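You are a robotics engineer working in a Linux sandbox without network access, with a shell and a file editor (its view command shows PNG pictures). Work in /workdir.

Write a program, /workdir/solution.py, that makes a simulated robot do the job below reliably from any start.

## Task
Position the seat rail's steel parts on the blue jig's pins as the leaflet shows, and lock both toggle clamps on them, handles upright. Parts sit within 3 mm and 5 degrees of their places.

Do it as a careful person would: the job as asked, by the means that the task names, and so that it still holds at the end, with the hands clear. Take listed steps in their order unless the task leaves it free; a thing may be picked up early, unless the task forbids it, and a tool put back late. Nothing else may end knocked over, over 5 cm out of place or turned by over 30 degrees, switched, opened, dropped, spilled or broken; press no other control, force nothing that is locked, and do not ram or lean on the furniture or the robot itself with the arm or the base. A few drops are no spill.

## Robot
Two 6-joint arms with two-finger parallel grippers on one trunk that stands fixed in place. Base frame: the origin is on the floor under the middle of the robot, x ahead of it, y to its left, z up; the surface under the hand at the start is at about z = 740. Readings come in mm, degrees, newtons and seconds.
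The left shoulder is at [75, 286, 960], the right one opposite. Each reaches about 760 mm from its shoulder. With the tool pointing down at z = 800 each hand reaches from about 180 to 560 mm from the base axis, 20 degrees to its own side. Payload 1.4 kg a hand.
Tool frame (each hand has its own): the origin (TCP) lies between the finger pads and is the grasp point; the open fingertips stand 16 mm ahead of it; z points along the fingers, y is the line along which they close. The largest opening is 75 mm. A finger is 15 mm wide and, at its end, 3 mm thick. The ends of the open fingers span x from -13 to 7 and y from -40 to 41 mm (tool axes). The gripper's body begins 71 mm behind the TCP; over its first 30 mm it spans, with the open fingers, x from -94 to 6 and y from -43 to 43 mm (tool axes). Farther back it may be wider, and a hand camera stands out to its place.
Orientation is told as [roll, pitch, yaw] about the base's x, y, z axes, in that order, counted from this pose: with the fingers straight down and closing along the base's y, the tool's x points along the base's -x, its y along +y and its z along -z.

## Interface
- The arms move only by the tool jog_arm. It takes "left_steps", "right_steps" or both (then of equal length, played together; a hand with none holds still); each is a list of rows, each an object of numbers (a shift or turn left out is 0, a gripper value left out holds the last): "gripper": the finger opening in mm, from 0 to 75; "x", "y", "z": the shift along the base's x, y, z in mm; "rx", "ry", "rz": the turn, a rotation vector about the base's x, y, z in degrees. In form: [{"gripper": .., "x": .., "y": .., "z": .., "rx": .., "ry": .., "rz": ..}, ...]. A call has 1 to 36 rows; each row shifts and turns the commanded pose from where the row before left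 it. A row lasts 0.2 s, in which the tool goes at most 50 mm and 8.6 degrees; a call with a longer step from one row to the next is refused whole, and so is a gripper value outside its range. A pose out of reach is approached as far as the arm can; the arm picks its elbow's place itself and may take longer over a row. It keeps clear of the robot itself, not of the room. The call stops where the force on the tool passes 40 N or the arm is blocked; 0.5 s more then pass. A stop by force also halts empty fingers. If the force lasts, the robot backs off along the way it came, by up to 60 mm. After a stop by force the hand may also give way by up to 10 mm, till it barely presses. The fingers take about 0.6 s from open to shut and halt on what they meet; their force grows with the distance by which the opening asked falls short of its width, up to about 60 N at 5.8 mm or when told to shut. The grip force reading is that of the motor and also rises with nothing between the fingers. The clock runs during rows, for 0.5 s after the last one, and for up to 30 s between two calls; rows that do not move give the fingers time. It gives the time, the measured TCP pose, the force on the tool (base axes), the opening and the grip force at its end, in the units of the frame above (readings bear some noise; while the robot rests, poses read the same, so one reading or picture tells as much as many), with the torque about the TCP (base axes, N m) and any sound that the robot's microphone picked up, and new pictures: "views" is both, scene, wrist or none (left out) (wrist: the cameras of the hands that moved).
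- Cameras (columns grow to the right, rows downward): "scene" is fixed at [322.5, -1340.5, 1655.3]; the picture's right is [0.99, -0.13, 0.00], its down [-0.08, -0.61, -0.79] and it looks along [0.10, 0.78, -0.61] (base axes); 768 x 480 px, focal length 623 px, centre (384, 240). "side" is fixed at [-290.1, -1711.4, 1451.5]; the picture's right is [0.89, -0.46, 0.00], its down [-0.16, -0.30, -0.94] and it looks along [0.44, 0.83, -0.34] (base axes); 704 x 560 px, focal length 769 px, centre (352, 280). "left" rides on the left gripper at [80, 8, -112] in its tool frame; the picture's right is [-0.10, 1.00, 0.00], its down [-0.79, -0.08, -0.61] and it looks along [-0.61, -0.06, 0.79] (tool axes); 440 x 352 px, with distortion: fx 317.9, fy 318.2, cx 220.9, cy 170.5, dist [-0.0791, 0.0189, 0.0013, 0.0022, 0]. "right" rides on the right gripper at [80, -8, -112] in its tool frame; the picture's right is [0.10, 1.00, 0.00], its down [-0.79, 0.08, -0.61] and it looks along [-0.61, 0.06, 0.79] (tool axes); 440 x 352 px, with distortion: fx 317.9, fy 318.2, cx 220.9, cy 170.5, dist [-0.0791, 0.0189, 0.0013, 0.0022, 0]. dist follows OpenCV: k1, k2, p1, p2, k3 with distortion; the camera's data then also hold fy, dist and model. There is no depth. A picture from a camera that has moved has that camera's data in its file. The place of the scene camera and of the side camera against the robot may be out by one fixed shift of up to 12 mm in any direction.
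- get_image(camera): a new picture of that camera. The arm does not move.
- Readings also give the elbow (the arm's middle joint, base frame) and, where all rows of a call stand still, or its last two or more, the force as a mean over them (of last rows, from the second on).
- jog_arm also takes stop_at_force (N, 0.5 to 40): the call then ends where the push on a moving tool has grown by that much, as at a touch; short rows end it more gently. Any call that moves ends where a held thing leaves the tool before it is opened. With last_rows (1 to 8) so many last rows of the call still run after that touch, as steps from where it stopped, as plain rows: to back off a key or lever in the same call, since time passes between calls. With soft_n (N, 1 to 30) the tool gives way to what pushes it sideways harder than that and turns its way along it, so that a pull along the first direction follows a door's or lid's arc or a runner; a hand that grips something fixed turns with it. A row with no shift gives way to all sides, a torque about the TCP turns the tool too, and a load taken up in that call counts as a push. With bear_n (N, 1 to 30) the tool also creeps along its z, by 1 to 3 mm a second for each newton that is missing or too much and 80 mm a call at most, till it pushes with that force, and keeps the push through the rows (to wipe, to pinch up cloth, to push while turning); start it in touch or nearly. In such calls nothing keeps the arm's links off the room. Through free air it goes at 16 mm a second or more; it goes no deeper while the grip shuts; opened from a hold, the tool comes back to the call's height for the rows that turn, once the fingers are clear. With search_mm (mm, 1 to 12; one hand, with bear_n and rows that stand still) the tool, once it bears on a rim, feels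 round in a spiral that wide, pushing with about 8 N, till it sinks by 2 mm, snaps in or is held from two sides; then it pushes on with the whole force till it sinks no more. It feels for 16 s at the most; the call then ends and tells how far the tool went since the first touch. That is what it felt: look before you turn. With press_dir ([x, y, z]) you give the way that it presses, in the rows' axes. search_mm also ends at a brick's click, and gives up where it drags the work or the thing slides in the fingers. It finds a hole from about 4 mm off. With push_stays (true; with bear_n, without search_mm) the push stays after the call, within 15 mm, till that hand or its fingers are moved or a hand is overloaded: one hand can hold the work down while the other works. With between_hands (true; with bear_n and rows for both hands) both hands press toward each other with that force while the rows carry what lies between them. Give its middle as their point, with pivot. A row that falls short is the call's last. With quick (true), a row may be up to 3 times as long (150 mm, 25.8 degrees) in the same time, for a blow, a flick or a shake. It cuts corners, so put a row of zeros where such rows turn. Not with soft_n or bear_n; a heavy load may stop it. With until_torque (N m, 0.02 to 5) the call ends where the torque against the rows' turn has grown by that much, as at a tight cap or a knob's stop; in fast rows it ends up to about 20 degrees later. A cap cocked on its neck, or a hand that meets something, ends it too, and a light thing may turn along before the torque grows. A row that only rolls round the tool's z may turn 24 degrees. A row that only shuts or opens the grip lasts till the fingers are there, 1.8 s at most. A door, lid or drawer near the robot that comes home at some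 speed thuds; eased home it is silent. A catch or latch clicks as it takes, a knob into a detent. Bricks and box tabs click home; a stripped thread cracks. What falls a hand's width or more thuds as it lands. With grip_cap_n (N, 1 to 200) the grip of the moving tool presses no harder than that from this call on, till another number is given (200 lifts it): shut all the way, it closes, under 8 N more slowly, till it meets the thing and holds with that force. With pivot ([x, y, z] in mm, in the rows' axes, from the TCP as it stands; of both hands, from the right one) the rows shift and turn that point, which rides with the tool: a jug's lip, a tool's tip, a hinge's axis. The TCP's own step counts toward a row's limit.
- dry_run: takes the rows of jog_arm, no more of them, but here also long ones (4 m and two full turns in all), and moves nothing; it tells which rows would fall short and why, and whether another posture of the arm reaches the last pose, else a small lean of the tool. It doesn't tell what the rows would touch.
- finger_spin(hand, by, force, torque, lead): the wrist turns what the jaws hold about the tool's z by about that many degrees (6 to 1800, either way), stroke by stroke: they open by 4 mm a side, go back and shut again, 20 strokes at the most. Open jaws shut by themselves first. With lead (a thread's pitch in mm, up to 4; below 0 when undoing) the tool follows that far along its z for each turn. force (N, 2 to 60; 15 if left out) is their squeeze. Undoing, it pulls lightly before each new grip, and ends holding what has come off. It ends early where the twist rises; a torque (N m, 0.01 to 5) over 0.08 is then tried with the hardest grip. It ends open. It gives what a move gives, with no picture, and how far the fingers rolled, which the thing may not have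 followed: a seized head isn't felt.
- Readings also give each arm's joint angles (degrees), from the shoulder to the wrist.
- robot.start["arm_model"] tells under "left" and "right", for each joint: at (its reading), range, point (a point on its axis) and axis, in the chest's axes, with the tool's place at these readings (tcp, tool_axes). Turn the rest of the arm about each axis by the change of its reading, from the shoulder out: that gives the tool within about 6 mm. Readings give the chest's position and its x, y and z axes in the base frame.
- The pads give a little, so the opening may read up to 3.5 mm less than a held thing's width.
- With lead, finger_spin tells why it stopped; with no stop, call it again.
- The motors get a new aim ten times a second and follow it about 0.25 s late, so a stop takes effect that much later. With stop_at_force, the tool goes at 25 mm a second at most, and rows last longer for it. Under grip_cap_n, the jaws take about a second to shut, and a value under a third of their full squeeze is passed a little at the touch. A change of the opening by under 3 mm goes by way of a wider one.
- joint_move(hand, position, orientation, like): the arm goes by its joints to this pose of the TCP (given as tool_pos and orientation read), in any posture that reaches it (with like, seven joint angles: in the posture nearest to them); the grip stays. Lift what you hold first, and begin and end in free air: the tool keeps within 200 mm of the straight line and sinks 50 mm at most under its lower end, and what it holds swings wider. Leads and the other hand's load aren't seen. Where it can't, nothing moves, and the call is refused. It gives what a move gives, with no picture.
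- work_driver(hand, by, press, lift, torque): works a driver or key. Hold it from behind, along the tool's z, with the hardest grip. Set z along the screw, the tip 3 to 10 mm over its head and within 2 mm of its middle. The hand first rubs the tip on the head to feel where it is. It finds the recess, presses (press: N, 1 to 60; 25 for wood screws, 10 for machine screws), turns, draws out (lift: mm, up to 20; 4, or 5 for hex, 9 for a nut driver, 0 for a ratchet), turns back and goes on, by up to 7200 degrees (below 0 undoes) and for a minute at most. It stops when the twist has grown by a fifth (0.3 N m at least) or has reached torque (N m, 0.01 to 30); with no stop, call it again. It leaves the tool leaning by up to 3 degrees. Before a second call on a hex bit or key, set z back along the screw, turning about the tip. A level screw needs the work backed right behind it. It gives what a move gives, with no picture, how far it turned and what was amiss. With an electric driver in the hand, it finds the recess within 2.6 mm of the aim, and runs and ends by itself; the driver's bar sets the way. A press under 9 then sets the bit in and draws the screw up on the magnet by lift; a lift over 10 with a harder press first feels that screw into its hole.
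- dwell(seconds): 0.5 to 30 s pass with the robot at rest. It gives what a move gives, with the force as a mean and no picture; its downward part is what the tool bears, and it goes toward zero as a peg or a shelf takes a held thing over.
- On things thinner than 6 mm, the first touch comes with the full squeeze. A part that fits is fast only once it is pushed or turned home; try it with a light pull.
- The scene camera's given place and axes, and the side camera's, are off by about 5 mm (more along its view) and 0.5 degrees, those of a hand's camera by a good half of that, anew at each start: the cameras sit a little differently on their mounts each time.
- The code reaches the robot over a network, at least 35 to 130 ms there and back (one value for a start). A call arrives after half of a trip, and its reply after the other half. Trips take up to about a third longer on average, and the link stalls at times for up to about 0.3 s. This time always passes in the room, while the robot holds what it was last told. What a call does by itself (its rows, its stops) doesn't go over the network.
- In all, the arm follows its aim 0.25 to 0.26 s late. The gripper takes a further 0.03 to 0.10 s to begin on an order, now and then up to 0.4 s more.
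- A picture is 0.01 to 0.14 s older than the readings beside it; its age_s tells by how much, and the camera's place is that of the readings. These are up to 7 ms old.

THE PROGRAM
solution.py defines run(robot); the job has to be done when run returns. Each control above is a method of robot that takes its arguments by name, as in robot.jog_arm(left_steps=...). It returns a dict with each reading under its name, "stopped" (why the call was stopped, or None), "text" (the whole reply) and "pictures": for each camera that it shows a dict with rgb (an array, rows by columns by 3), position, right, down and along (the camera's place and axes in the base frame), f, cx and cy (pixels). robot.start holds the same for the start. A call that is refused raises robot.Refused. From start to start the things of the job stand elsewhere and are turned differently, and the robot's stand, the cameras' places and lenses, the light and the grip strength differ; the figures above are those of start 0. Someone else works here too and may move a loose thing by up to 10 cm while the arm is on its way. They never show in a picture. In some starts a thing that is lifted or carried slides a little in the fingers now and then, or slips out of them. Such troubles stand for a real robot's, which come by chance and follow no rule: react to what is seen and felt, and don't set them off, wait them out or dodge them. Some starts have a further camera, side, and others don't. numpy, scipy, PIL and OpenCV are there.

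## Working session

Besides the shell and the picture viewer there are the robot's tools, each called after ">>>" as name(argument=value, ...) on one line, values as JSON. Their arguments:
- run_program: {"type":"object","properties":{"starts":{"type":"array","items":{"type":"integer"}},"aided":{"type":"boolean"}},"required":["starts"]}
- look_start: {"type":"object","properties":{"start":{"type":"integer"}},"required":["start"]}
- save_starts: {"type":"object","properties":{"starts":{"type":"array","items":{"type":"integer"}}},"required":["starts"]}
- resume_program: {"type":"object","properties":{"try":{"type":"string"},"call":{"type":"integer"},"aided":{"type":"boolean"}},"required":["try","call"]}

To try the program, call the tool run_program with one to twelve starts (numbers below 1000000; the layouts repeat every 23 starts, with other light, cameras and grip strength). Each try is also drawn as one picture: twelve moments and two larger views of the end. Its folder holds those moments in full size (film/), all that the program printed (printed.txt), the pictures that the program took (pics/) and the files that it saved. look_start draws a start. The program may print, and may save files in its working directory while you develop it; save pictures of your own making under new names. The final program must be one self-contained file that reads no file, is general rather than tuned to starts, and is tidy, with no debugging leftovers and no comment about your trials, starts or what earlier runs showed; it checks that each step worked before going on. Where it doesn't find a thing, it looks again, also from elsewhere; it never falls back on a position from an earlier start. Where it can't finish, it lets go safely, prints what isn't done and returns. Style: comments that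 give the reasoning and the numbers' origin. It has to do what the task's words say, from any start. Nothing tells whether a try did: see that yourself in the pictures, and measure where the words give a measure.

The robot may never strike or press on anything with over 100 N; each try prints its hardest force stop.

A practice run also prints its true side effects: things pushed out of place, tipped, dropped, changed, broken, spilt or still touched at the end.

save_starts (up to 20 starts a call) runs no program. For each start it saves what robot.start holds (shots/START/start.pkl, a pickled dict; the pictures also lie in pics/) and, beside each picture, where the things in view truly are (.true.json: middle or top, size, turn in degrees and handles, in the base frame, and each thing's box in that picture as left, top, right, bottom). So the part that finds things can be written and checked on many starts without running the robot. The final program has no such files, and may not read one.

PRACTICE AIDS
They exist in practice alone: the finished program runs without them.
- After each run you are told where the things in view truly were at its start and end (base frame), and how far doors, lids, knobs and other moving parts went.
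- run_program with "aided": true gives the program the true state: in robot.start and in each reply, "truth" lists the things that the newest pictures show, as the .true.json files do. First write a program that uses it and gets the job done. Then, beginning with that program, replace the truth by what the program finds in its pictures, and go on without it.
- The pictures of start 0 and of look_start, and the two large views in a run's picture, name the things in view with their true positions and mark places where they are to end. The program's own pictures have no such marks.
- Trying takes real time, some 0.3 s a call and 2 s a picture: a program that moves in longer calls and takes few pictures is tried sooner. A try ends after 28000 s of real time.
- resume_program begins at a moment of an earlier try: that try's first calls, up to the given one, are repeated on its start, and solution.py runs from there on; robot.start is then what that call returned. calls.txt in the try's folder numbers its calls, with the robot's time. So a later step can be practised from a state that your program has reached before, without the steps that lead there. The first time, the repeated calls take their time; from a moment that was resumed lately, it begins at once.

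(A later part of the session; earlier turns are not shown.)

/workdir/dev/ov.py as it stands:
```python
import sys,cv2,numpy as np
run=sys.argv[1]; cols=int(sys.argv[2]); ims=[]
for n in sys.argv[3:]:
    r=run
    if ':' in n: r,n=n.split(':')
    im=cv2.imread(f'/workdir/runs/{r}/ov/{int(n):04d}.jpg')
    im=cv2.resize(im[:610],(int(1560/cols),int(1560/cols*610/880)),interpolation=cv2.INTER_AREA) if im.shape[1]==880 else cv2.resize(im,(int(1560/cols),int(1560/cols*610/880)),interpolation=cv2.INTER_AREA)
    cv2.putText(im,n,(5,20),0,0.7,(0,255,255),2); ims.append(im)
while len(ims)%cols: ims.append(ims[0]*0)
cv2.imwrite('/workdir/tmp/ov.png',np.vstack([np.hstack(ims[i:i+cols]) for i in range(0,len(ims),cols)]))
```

```bash
cd /workdir; grep -n "SETBACK\|ROUTE\|!!" runs/014_start5/dev.txt | grep -v "settle SETB" | cut -c1-120 | head -30; W=200 dev/lg 014_start5 215 275 "nudge|survey|look_at"
```

```text
56:[  47    148s]     ROUTE None 18.0
137:[  99    283s] pick SETBACK the bulkhead isn't where it was
236:[ 163    447s] pick SETBACK the left arm won't come to rest at its aim
312:[ 218    561s] put SETBACK the nut doesn't go down
332:[ 232    583s] put SETBACK the nut doesn't go down
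373:[ 259    652s] pick SETBACK the nut isn't where it was
399:[ 276    683s] pick SETBACK the nut wasn't gripped well
413:[ 284    698s] pick SETBACK the nut isn't where it was
423:[ 288    708s] pick SETBACK the nut isn't where it was
433:[ 292    718s] pick SETBACK the nut isn't where it was
443:[ 296    728s] pick SETBACK the nut isn't where it was
453:[ 300    739s] pick SETBACK the nut isn't where it was
463:[ 304    749s] pick SETBACK the nut isn't where it was
473:[ 308    758s] pick SETBACK the nut isn't where it was
483:[ 312    773s] pick SETBACK the nut isn't where it was
493:[ 316    784s] pick SETBACK the nut isn't where it was
[215] look left: jig q0.72 sh0.2 s1; nut* q0.81 sh0.7 s0 e[-5.1 4.1 0.2] -0d tilt1/2
[216] settle tol 1.0 miss [0.7 1.7] 
[218] press tol 3.5 miss [4.9 4.8]
[218] put SETBACK the nut doesn't go down
[218] back_off
[224] look left: jig q0.70 sh0.2 s1; nut* q0.85 sh0.7 s1 e[-4.7 4 0.1] 0d tilt0/2
[224] put nut left jig[0 45 37.2]@0
[225] travel left [424.8 249.4 869.9] q[10 16 113 28 95 8.] off[-0.1 -0.1 -0.3 -0.2 -0.2 -0 ]
[226] look left: jig q0.71 sh0.2 s2; nut* q0.85 sh0.7 s1 e[-4.9 4.4 0.3] 0d tilt0/2
[227] settle tol 2.0 miss [0.7 1.6] 
[228] slide miss [-3 -0.5 2.5 0.3 -1 -0 ] F[-0.2 0.9 0 ]
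[229] look left: jig q0.71 sh0.2 s2; nut* q0.84 sh0.7 s0 e[-5.2 3.9 0.3] -0d tilt1/2
[230] settle tol 1.0 miss [1 -0.7] 
[232] press tol 3.5 miss [3.6 4.9]
[232] put SETBACK the nut doesn't go down
[232] back_off
[238] look left: jig q0.70 sh0.2 s1; nut* q0.84 sh0.7 s0 e[-5.7 4.9 0.1] -0d tilt0/1
[238] put nut left jig[0 45 37.2]@0
[239] travel left [422.6 249.5 867.4] q[10 16 113 28 95 9.] off[0.1 0 -0 0 0.2 -0 ]
[240] look left: jig q0.71 sh0.2 s3; nut* q0.84 sh0.7 s0 e[-5.4 4.8 0.7] 0d tilt0/1
[240] settle tol 2.0 miss [0.5 -0 ] 
[241] slide miss [-3.2 -0.3 0.4 0 -0.8 0.1] F[1.6 -0.1 -0.3]
[242] look left: jig q0.71 sh0.2 s1; nut* q0.83 sh0.7 s0 e[-6 4 0.2] -0d tilt1/2
[247] settle tol 1.0 miss [1.3 0.1] 
[248] press tol 3.5 miss [1.7 -2 ]
[249] press tol 3.5 miss [0.9 -1.1]
[250] press tol 1.0 miss [1 0.4]
[251] grip 26 -> 25.7 0.1N
[252] slide miss [1.1 -0.9 0.2 0.2 0.2 0.1] F[-0.1 0.6 0.3]
[253] travel left [378.2 250.5 882 ] q[11 7 121 31 95 10.] off[-0 -0.3 0.2 -0.2 0.2 -0.1]
[254] look left: jig q0.74 sh0.3 s0; nut q0.82 sh0.7 s0 e[-4.6 4.1 -0.1] 1d tilt0/0
[254] seated True nut [0 0 0 0 0 0.]
[254] next_move [451.1 -41.7 739.6] -> 22.5 nut right grip(w19 pitch-17 askew[-1 -0 -0.] way[-0 0 1.]) table[318.3 -52 740 ]@-65 (0 calls, cpu 20.4)
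[254] pick nut right grip(w19 pitch-17 askew[-1 -0 -0.] way[-0 0 1.])
[255] travel left [235.1 380.4 1046.1] q[-25 -9 98 86 90 0.] off[-0 -0.8 0.3 0.2 -0.2 -0.1]
[256] travel right [435.7 -88.9 859 ] q[14 39 90 44 62 66.] off[-0 -0.1 0 0.3 0.3 -0.3]
[257] look right: jig q0.68 sh0.0 s2; nut q0.82 sh0.9 s1 e[-4 4.3 -0.5] -1d tilt0/0
[258] travel right [455.4 -46.3 800.2] q[22 70 42 77 74 60.] off[-0 -0.6 0.4 -0.2 0.1 0.2]
[259] look right: jig q0.74 sh0.1 s3
[259] pick SETBACK the nut isn't where it was
[259] back_off
[259] next_move [451 -41.7 739.7] -> 23.2 nut right grip(w19 pitch-20) table[318.3 -52 740 ]@-65
[259] pick nut right grip(w19 pitch-20)
[260] travel right [464.5 -75.8 834.2] q[15 67 43 80 63 55.] off[0.1 0.7 0.2 -0.1 0.3 0.2]
[261] look right: jig q0.76 sh0.1 s2; nut q0.76 sh1.0 s2 e[-4.1 4.3 -0.5] -1d tilt0/0
[262] travel right [455.4 -45.5 800 ] q[21 76 32 83 71 59.] off[0 -1.1 1 -0.7 -0.1 0 ]
[263] look right: jig q0.76 sh0.1 s3
[263] settle tol 2.5 miss [1.5 4.7] 
[264] slide miss [0.2 -2.2 1 0.1 0.2 0.1] F[-0.1 -0.6 -0.2]
[265] settle tol 2.0 miss [0.7 0.1] 
[266] slide miss [0.3 0.1 -2.7 -0.5 -0.1 -0.1] F[-1 -0.3 0.5]
[269] settle tol 1.2 miss [0.5 1 ] 
[270] grip 0 -> 17.6 59.1N
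[271] slide miss [-0.7 -4.8 9.6 1 0.6 0.3] F[1.7 1.5 -1.2]
[272] look right: jig q0.71 sh0.1 s2; nut NOFIT
[273] look right: jig q0.73 sh0.1 s2; nut NOFIT
[274] look right: jig q0.71 sh0.1 s2; nut NOFIT
[275] slide miss [-0.5 -1 2.7 0.2 0.2 0 ] F[0.7 0.3 -0.6]
```

```bash
cd /workdir; python3 dev/ov.py 014_start5 3 257 259 263 272 274 284 && echo ok; W=200 dev/lg 014_start5 212 250 "survey|look|travel|put|back"; W=200 dev/lg 014_start5 150 163 "survey|look"
```

```text
ok
[212] nudge off [0.1 0.4 -0.6 -0.2 0.1 0.1] dp [3.5 -0.9 0.5] F[0 0.6 0 ]
[213] nudge off [0 0.3 -0.1 -0.1 -0 0.1] dp [0.7 -0.5 -1.3] F[-0.3 0.4 0 ]
[213] settle tol 2.0 miss [0.8 -1.3] 
[214] slide miss [-5.2 -0.9 0.3 0.2 -1.1 -0.1] F[0.6 -0.7 -0.7]
[216] nudge off [0 -0.3 0 0 -0.2 0 ] dp [0.3 -0.8 1.7] F[0.5 -0.5 -0.6]
[216] settle tol 1.0 miss [0.7 1.7] 
[217] nudge off [0.1 -0.4 -0.6 0.2 -0.1 0.1] dp [4.3 -1.6 5.1] F[1.1 0 3.6]
[218] nudge off [0 -1 -1.1 1.3 -0.1 0.1] dp [4.4 -1.5 9.9] F[-0.3 0.9 8.5]
[218] press tol 3.5 miss [4.9 4.8]
[219] nudge off [0 -0 -0.1 -0.5 0 0 ] dp [2.5 -0.7 1 ] F[0.5 0.2 -0.2]
[220] nudge off [0 -0.4 0.2 -0.7 0 0 ] dp [2.2 -0.6 2 ] F[-0.7 0.1 -0.6]
[221] nudge off [0 0 0 -0.5 0 0.1] dp [2 -0.7 0.4] F[0.5 -0.2 0.2]
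[222] nudge off [0.1 0 -0.1 -0.8 0 0.1] dp [3.7 -1.4 1.3] F[0.4 -0.9 -0.4]
[223] nudge off [0 -0.1 -0.2 -0.4 0.1 0.2] dp [3.2 -0.5 2.1] F[0.8 -0.8 0.4]
[227] nudge off [-0.1 -0.2 -0.1 0.1 -0.3 -0.1] dp [0.3 -0.2 1.6] F[0.4 -0.4 -0.6]
[227] settle tol 2.0 miss [0.7 1.6] 
[228] slide miss [-3 -0.5 2.5 0.3 -1 -0 ] F[-0.2 0.9 0 ]
[230] nudge off [-0 0.1 0.1 -0.4 -0 -0.1] dp [1 -0.1 -0.7] F[-2 -0.2 0.1]
[230] settle tol 1.0 miss [1 -0.7] 
[231] nudge off [0 -0.8 -0.1 -0.1 0 -0 ] dp [3.1 -0.4 5.4] F[-1.5 0.1 3.8]
[232] nudge off [-0 -1.4 -0.5 0.9 -0.1 -0.1] dp [3.3 -0.7 10.3] F[-2.2 0.9 7.9]
[232] press tol 3.5 miss [3.6 4.9]
[233] nudge off [0.1 -0.3 -0.3 0.1 0.1 -0 ] dp [2 -0.9 3 ] F[0.6 -0.1 1.1]
[234] nudge off [0.1 -0.1 -0.1 -0.3 0.1 0.1] dp [2.3 -1.2 1.9] F[0.7 0 -0.4]
[235] nudge off [0.1 -0.3 0 -0.4 -0 0.1] dp [1.7 -1.3 1.8] F[1 0.3 -0.4]
[236] nudge off [0.2 -0.1 0 -0.4 0 0.1] dp [1.5 -1.4 0.9] F[0.3 0.9 -0.8]
[237] nudge off [0.1 0 -0.2 -0.2 -0 0.1] dp [1.9 -1.3 1 ] F[-0.3 1.3 -0.8]
[240] settle tol 2.0 miss [0.5 -0 ] 
[241] slide miss [-3.2 -0.3 0.4 0 -0.8 0.1] F[1.6 -0.1 -0.3]
[243] nudge off [0.1 -0.2 -0.1 0.2 -0.3 0.3] dp [-0 -2 1.4] F[0.9 0.2 -0.7]
[244] nudge off [0 -0.2 -0.1 -1 -0.1 0 ] dp [4.6 -1.4 2.2] F[1.4 -0.4 -0.1]
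[245] nudge off [0.2 -0.1 -0.1 -0.1 0.2 0.2] dp [1.5 -0.9 1.4] F[-0.3 -0.3 -1.5]
[246] nudge off [0.1 -0.1 0.4 -0.1 -0.2 0.1] dp [-1.7 -0.8 -0.7] F[-0.7 0.3 0 ]
[247] nudge off [0.1 0.1 -0.2 0.5 -0.1 0.1] dp [-0.9 -1 0 ] F[-0.1 0.2 -0.2]
[247] settle tol 1.0 miss [1.3 0.1] 
[248] nudge off [0.1 0.2 0.2 -0.2 -0 0.2] dp [-1.4 -0.7 -2.1] F[-0.4 0.2 -0.6]
[248] press tol 3.5 miss [1.7 -2 ]
[249] nudge off [0 0.2 -0.1 0.2 0.1 -0 ] dp [-0.6 0.3 -1.1] F[0.1 -0.4 -0.4]
[249] press tol 3.5 miss [0.9 -1.1]
[250] nudge off [0.2 -0.2 0.2 0.1 0.1 0 ] dp [-1 -0.5 0.4] F[-0.1 0.4 -0.8]
[250] press tol 1.0 miss [1 0.4]
[150] travel left [229.3 120.8 791.8] q[32 10 146 21 81 101.] off[0 0.7 0 -0 -0.1 0.1]
[151] settle tol 2.5 miss [1.9 -3.1] 
[152] slide miss [-1.2 0.9 2.7 -0.7 -0.2 -0.4] F[0 -1 -1.]
[152] settle tol 2.0 miss [1.3 -2.9] 
[153] slide miss [-1 4.7 0.6 -1.2 -0.3 -0.4] F[-0.5 2.6 3.5]
[154] nudge off [0.1 -0.1 -0 1.4 0.1 0.2] dp [-4.4 2.4 -0.1] F[-0.2 1.9 4.4]
[155] nudge off [0.1 -0 -0.1 1.3 0.1 -0.2] dp [-4.2 2.6 -0.3] F[-1.6 2.1 5.5]
[156] nudge off [-0 -0 -0.2 1.4 0.1 -0.2] dp [-3.6 2.6 -0.2] F[-1.4 2.3 3.8]
[157] nudge off [0.2 -0.1 0.1 0.9 0.1 -0.1] dp [-4.1 2.1 -0.4] F[-1.8 3.8 8.5]
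[158] nudge off [0.1 -0 0.1 1 0 -0.1] dp [-3.9 2.1 -0.4] F[-2.9 4.1 8 ]
[159] nudge off [0.1 -0 0 1 0 -0.1] dp [-3.7 2.1 -0.4] F[-2.1 4.1 7.4]
[160] nudge off [0.1 -0.1 0.1 0.9 0.1 -0 ] dp [-3.8 2.1 -0.4] F[-2.7 4.9 8.4]
[161] nudge off [-0 -0.1 0.1 0.9 0 -0 ] dp [-3.3 2.4 -0.3] F[-2.4 2.7 6.6]
[162] nudge off [0.2 -0.1 -0 1.1 0.1 -0.1] dp [-3.8 1.9 -0.3] F[-1.3 3.7 7.8]
[163] nudge off [0 -0.1 0 0.9 0 -0.1] dp [-3.4 2.1 -0.3] F[-2.3 3.9 6.4]
[163] settle SETBACK the left arm won't come to rest at its aim
[163] pick SETBACK the left arm won't come to rest at its aim
[163] back_off
```

```bash
cd /workdir; ls; wc -l src/*; ls runs | tail -20; cat dev/build.sh
```

```text
dev
pics
runs
shots
solution.py
src
start0
tmp
   148 src/p1_geometry.py
   125 src/p2_shapes.py
   183 src/p3_kinds.py
   237 src/p4_vision.py
   144 src/p5_belief.py
    98 src/p6_arm.py
   216 src/p7_room.py
   368 src/p8_plan.py
   359 src/p9_job.py
  1878 total
009_start1
010_start0
010_start12
010_start13
010_start22
010_start5
010_start9
011_start1
011_start3
012_start0
012_start1
012_start2
012_start4
012_start5
012_start6
013_start21
014_start0
014_start2
014_start4
014_start5
#!/bin/bash
# build.sh            dev build     build.sh TRY CALL   dev build that resumes     build.sh final
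cd /workdir
cat src/p*.py > solution.py
if [ "$1" != final ]; then
  if [ -n "$1" ]; then echo "RESUME = ('$1', $2)" >> solution.py; else echo "RESUME = None" >> solution.py; fi
  cat dev/hooks.py >> solution.py
fi
python3 -m py_compile solution.py && rm -rf __pycache__
```

View /workdir/tmp/ov.png

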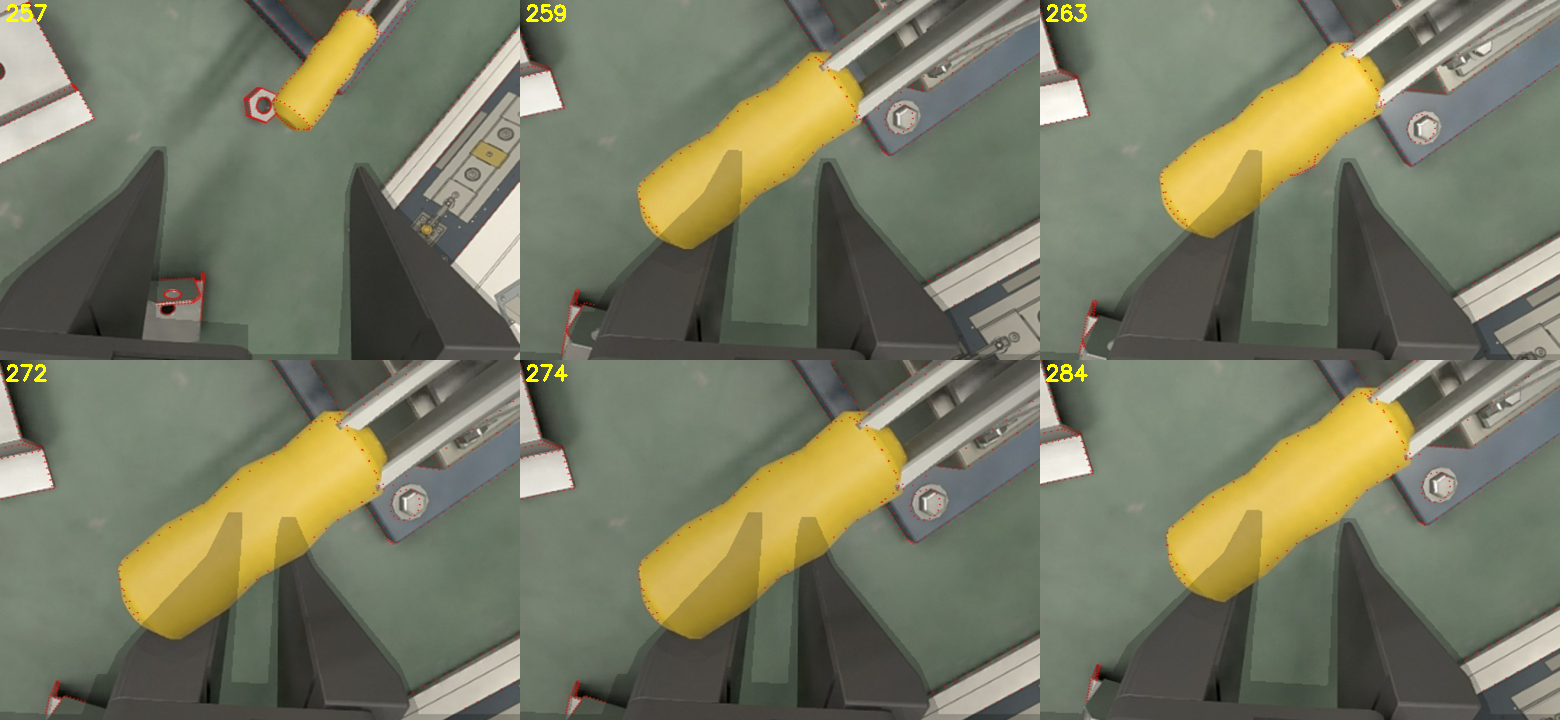

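```bash
cd /workdir; cat src/p1_geometry.py src/p2_shapes.py
```

```text
"""Load the seat rail's steel parts on the blue jig's pins and lock both toggle clamps.

The arms are soft and truly lie up to 6 degrees from where they are read, while a
hole has to meet its pin within 3 mm. So everything is done by sight:

* Wire models of the fingers, the jig and the parts are fitted to the edges in the
  pictures, and one Kalman filter turns these fits into the places of the things and
  the errors of the arms and cameras.
* For each part a grip is chosen that is within reach and clear both where the part
  lies and on its pins. Where there is none, the part is first set down elsewhere.
* Every step is checked in a new picture before the next one begins.

Units are mm and degrees; a pose is a 4 x 4 matrix.
"""
import functools
import itertools
import math

import cv2
import numpy as np
from scipy.sparse.csgraph import dijkstra
from scipy.spatial import ConvexHull
from scipy.spatial.distance import cdist

TABLE_Z = 740.0  # from the robot's data sheet; the filter takes up the last millimetres
HANDS = ("right", "left")
SIDE = {"right": 1.0, "left": -1.0}  # the left arm is the mirror image of the right one
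RANDOM = np.random.default_rng(0)
UP = np.array([0.0, 0.0, 1.0])


# ---------------------------------------------------------------------------- poses

def rx(angle):
    c, s = math.cos(math.radians(angle)), math.sin(math.radians(angle))
    return np.array([[1, 0, 0], [0, c, -s], [0, s, c]])


def ry(angle):
    c, s = math.cos(math.radians(angle)), math.sin(math.radians(angle))
    return np.array([[c, 0, s], [0, 1, 0], [-s, 0, c]])


def rz(angle):
    c, s = math.cos(math.radians(angle)), math.sin(math.radians(angle))
    return np.array([[c, -s, 0], [s, c, 0], [0, 0, 1]])


def pose(R=None, p=(0, 0, 0)):
    T = np.eye(4)
    T[:3, 3] = p
    if R is not None:
        T[:3, :3] = R
    return T


def shift(x=0.0, y=0.0, z=0.0):
    return pose(None, (x, y, z))


def lying(x, y, yaw):
    """The pose of a thing that lies on the table."""
    return pose(rz(yaw), (x, y, TABLE_Z))


def inv(T):
    return pose(T[:3, :3].T, -T[:3, :3].T @ T[:3, 3])


def carry(T, points):
    return points @ T[:3, :3].T + T[:3, 3]


def twist(v):
    """The pose for a shift and a rotation vector."""
    return pose(cv2.Rodrigues(np.radians(np.array(v[3:6], float)))[0], v[:3])


def untwist(T):
    """The shift and the rotation vector of a pose that is turned by well under 180 degrees."""
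    axis = np.array([T[2, 1] - T[1, 2], T[0, 2] - T[2, 0], T[1, 0] - T[0, 1]]) / 2
    sine = np.linalg.norm(axis)
    angle = math.degrees(math.atan2(sine, (np.trace(T[:3, :3]) - 1) / 2))
    return np.concatenate([T[:3, 3], axis * (angle / sine if sine > 1e-12 else 0.0)])


def unit(v):
    return v / (np.linalg.norm(v, axis=-1, keepdims=True) + 1e-12)


def apart(A, B):
    return np.linalg.norm(A[:3, 3] - B[:3, 3])


# ------------------------------------------------------------------------ kinematics
# The link sizes and joint ranges are those of the robot's arm model, written in closed
# form: joint 1 swings the arm's plane, joints 2 to 4 bend in it, 5 and 6 tilt and roll.

DOWN = np.diag([-1.0, 1.0, -1.0])  # the tool's axes at orientation [0, 0, 0]
UPPER_ARM, FOREARM, FOREARM_BEND, WRIST = 264.0, 252.24, 13.76, 74.0
WRIST_TO_TCP = np.array([44.0, 0.0, 166.3])
# The ranges, less 3 degrees for the friction that a command has to overcome. The elbow
# is straight at 13.8 degrees, where a small step of the tool would need a large one of it.
JOINT_MIN = np.array([-120.0, -60.0, 27.0, -85.0, 15.0, -114.0])
JOINT_MAX = np.array([120.0, 115.0, 165.0, 85.0, 165.0, 114.0])


def arm_points(hand, q):
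    """Shoulder, elbow, end of the forearm and wrist centre."""
    angles = np.radians([90.0, q[1], q[1] + q[2] - FOREARM_BEND, q[1] + q[2] + q[3]])
    lengths = np.array([20.0, UPPER_ARM, FOREARM, WRIST])
    out, up = np.cumsum(lengths * np.sin(angles)), np.cumsum(lengths * np.cos(angles))
    swing = math.radians(SIDE[hand] * q[0])
    return np.array([60 + out * math.cos(swing), out * math.sin(swing) - 300 * SIDE[hand], 960 + up]).T


def forward(hand, q):
    s = SIDE[hand]
    R = rz(s * q[0]) @ ry(q[1] + q[2] + q[3] - 180) @ rx(s * (90 - q[4])) @ DOWN @ rz(s * q[5])
    return pose(R, arm_points(hand, q)[3] + R @ WRIST_TO_TCP)


def inverse(hand, T):
    """The joint angles (elbow up) for a pose or an array of poses; the arm is stretched out where it is too far."""
    s = SIDE[hand]
    x, y, z = (T[..., :3, 3] - T[..., :3, :3] @ WRIST_TO_TCP - (60, -300 * s, 960)).T
    span, (Rx, Ry, Rz) = np.hypot(x, y), (T[..., :3, :3] @ DOWN).T
    sideways = [(x * axis[1] - y * axis[0]) / span for axis in (Rx, Ry, Rz)]  # out of the arm's plane
    tilt, roll = np.arctan2(-sideways[2], np.hypot(*sideways[:2])), np.arctan2(*sideways[:2])
    bend = np.arctan2((x * Rz[0] + y * Rz[1]) / span, Rz[2]) + np.pi
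    out, up = span - 20 - WRIST * np.sin(bend), z - WRIST * np.cos(bend)
    fold = np.arccos(np.clip((out ** 2 + up ** 2 - UPPER_ARM ** 2 - FOREARM ** 2) / (2 * UPPER_ARM * FOREARM), -1, 1))
    shoulder = np.arctan2(out, up) - np.arctan2(FOREARM * np.sin(fold), UPPER_ARM + FOREARM * np.cos(fold))
    q = np.degrees([s * np.arctan2(y, x), shoulder, fold, bend - shoulder - fold, -s * tilt, -s * roll]).T
    return q + (0, 0, FOREARM_BEND, -FOREARM_BEND, 90, 0)


def leeway(q):
    """How far the joints are from the nearest end of their ranges; below 0 out of reach."""
    return np.minimum(q - JOINT_MIN, JOINT_MAX - q).min(-1)


def read_joints(reply, hand):
    """Joint angles from the tool's pose, which is read more finely than they are."""
    roll, pitch, yaw = reply[hand + "_orientation"]
    return inverse(hand, pose(rz(yaw) @ ry(pitch) @ rx(roll) @ DOWN, reply[hand + "_tool_pos"]))


# ---------------------------------------------------------------------------- shapes

SHEET = 1.6  # thickness of the steel


def box(x0, x1, y0, y1, z0, z1):
    return np.array(list(itertools.product((x0, x1), (y0, y1), (z0, z1))), float)


def lathe(y, profile, sides=12):
    """An upright round body on the y axis, from (radius, height) pairs."""
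    a = np.arange(sides) * 2 * np.pi / sides
    return np.vstack([np.c_[r * np.cos(a), y + r * np.sin(a), np.full(sides, z)] for r, z in profile])


def slab(half_x, outline):
    """A body that is a (y, z) outline drawn out along x."""
    return np.array([[x, y, z] for x in (-half_x, half_x) for y, z in outline], float)


def ear(y0, y1, half_x, z0, z1, cut):
    """An upright plate across the rail, with its top corners cut off."""
    outline = ((half_x, z0), (half_x, z1 - cut), (half_x - cut, z1))
    return np.array([[s * x, y, z] for y in (y0, y1) for s in (-1, 1) for x, z in outline], float)


def hat(y0, y1, web, foot, brim=None):
    """A sheet folded along y: a level web, two sloping walls and, with a brim, two flanges.

    web and foot are (outer half width, height of the underside) at the two ends of a wall.
    """
    (x0, z0), (x1, z1) = web, foot
    ends = ((x0, z0 + SHEET), (x1, z1)) if z1 > z0 else ((x0, z0), (x1, z1 + (SHEET if brim else 0)))
    wall = np.array([[x - d, y, z] for x, z in ends for d in (0, SHEET) for y in (y0, y1)])
    flange = [box(x1 - SHEET, brim, y0, y1, z1, z1 + SHEET)] if brim else []
    return [box(-x0, x0, y0, y1, z0, z0 + SHEET)] + both_sides([wall] + flange)


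def rim(centre, radius, normal=(0, 0, 1)):
    """The outline of a hole, in a face that looks along z or y."""
    a = np.arange(17) * np.pi / 8
    second = np.cross(normal, (1, 0, 0))
    return centre + radius * (np.outer(np.cos(a), (1, 0, 0)) + np.outer(np.sin(a), second)), np.array(normal, float)


def both_ends(solids):
    return solids + [V * (1, -1, 1) for V in solids]


def both_sides(solids):
    return solids + [V * (-1, 1, 1) for V in solids]


class Body:
    """A union of convex solids, each given by its corners."""

    def __init__(self, solids):
        self.solids = solids
        self.hulls = [ConvexHull(V) for V in solids]
        faces = [h.equations[np.unique(h.equations.round(4), axis=0, return_index=True)[1]] for h in self.hulls]
        self.planes = np.vstack(faces).astype(np.float32)
        self.starts = np.cumsum([0] + [len(f) for f in faces[:-1]])
        corners = np.vstack(solids)
        self.low, self.high = corners.min(0), corners.max(0)
        self.middle, self.radius = (self.low + self.high) / 2, np.linalg.norm(self.high - self.low) / 2

    def distance(self, points):
        """At most the distance of each point from the body; below 0 inside it."""
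        heights = self.planes[:, :3] @ points.T.astype(np.float32) + self.planes[:, 3:]
        return np.min([h.max(0) for h in np.split(heights, self.starts[1:])], axis=0)

    def hides(self, eye, points):
        """Whether the body lies between the eye and each point."""
        rays = points - eye
        length = np.linalg.norm(rays, axis=1, keepdims=True)
        rate = (rays / length).astype(np.float32) @ self.planes[:, :3].T
        rate[np.abs(rate) < 1e-7] = 1e-7
        t = -(self.planes[:, :3] @ eye + self.planes[:, 3] + 0.05).astype(np.float32) / rate
        enter = np.maximum.reduceat(np.where(rate < 0, t, 0), self.starts, axis=1)
        leave = np.minimum.reduceat(np.where(rate > 0, t, 1e6), self.starts, axis=1)
        return ((enter < leave) & (enter < length - 0.6)).any(1)

    def skin(self, step):
        """Points on the surface, about one step apart."""
        points = list(self.solids)
        for V, hull in zip(self.solids, self.hulls):
            for corners in V[hull.simplices]:
                n = int(np.linalg.norm(corners - np.roll(corners, 1, 0), axis=1).max() / step * 2) + 1
                weights = [(i, j, n - i - j) for i in range(n + 1) for j in range(n + 1 - i)]
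                points.append(np.array(weights) @ corners / n)
        points = np.vstack(points)
        return points[np.unique(np.rint(points / step), axis=0, return_index=True)[1]]


class Wire:
    """Sample points along the edges that a body shows in a picture."""

    ROUND, SHARP, DRAWN = range(3)  # seen only as an outline; a fold; a hole or a mark

    def __init__(self, body, curves, step):
        edges = [(a, b, n, n, self.DRAWN) for V, n in curves for a, b in zip(V, V[1:])]
        for V, hull in zip(body.solids, body.hulls):
            normals = hull.equations[:, :3]
            for face, (corners, neighbours) in enumerate(zip(V[hull.simplices], hull.neighbors)):
                for k, other in enumerate(neighbours):
                    flatness = normals[face] @ normals[other]
                    if other > face and flatness < 0.999:
                        edges.append((corners[k - 1], corners[k - 2], normals[face], normals[other],
                                      self.ROUND if flatness > 0.8 else self.SHARP))
        a, b, n1, n2, sort = map(np.array, zip(*edges))
        length = np.linalg.norm(b - a, axis=1)
        count = np.ceil(length / step).astype(int)
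        k = np.repeat(np.arange(len(a)), count)
        along = np.concatenate([(np.arange(c) + 0.5) / c for c in count])
        points, ways = a[k] + along[:, None] * (b - a)[k], unit(b - a)[k]
        # Where two solids join flush, half or all of a small circle round the edge is metal.
        metal = sum(body.distance(points + 0.2 * (math.cos(t) * n1[k] + math.sin(t) * np.cross(ways, n1[k]))) < 0
                    for t in (np.arange(8) + 0.5) * np.pi / 4)
        real = (sort[k] != self.SHARP) | ((metal != 4) & (metal < 7))
        self.points, self.ways, self.n1, self.n2, self.sort, self.span = (
            v[real] for v in (points, ways, n1[k], n2[k], sort[k], (length / count)[k]))
        # A hole's outline is seen halfway through the sheet; whether it shows is tested on the face.
        self.probes = self.points + self.n1 * (self.sort == self.DRAWN)[:, None] * SHEET / 2
```

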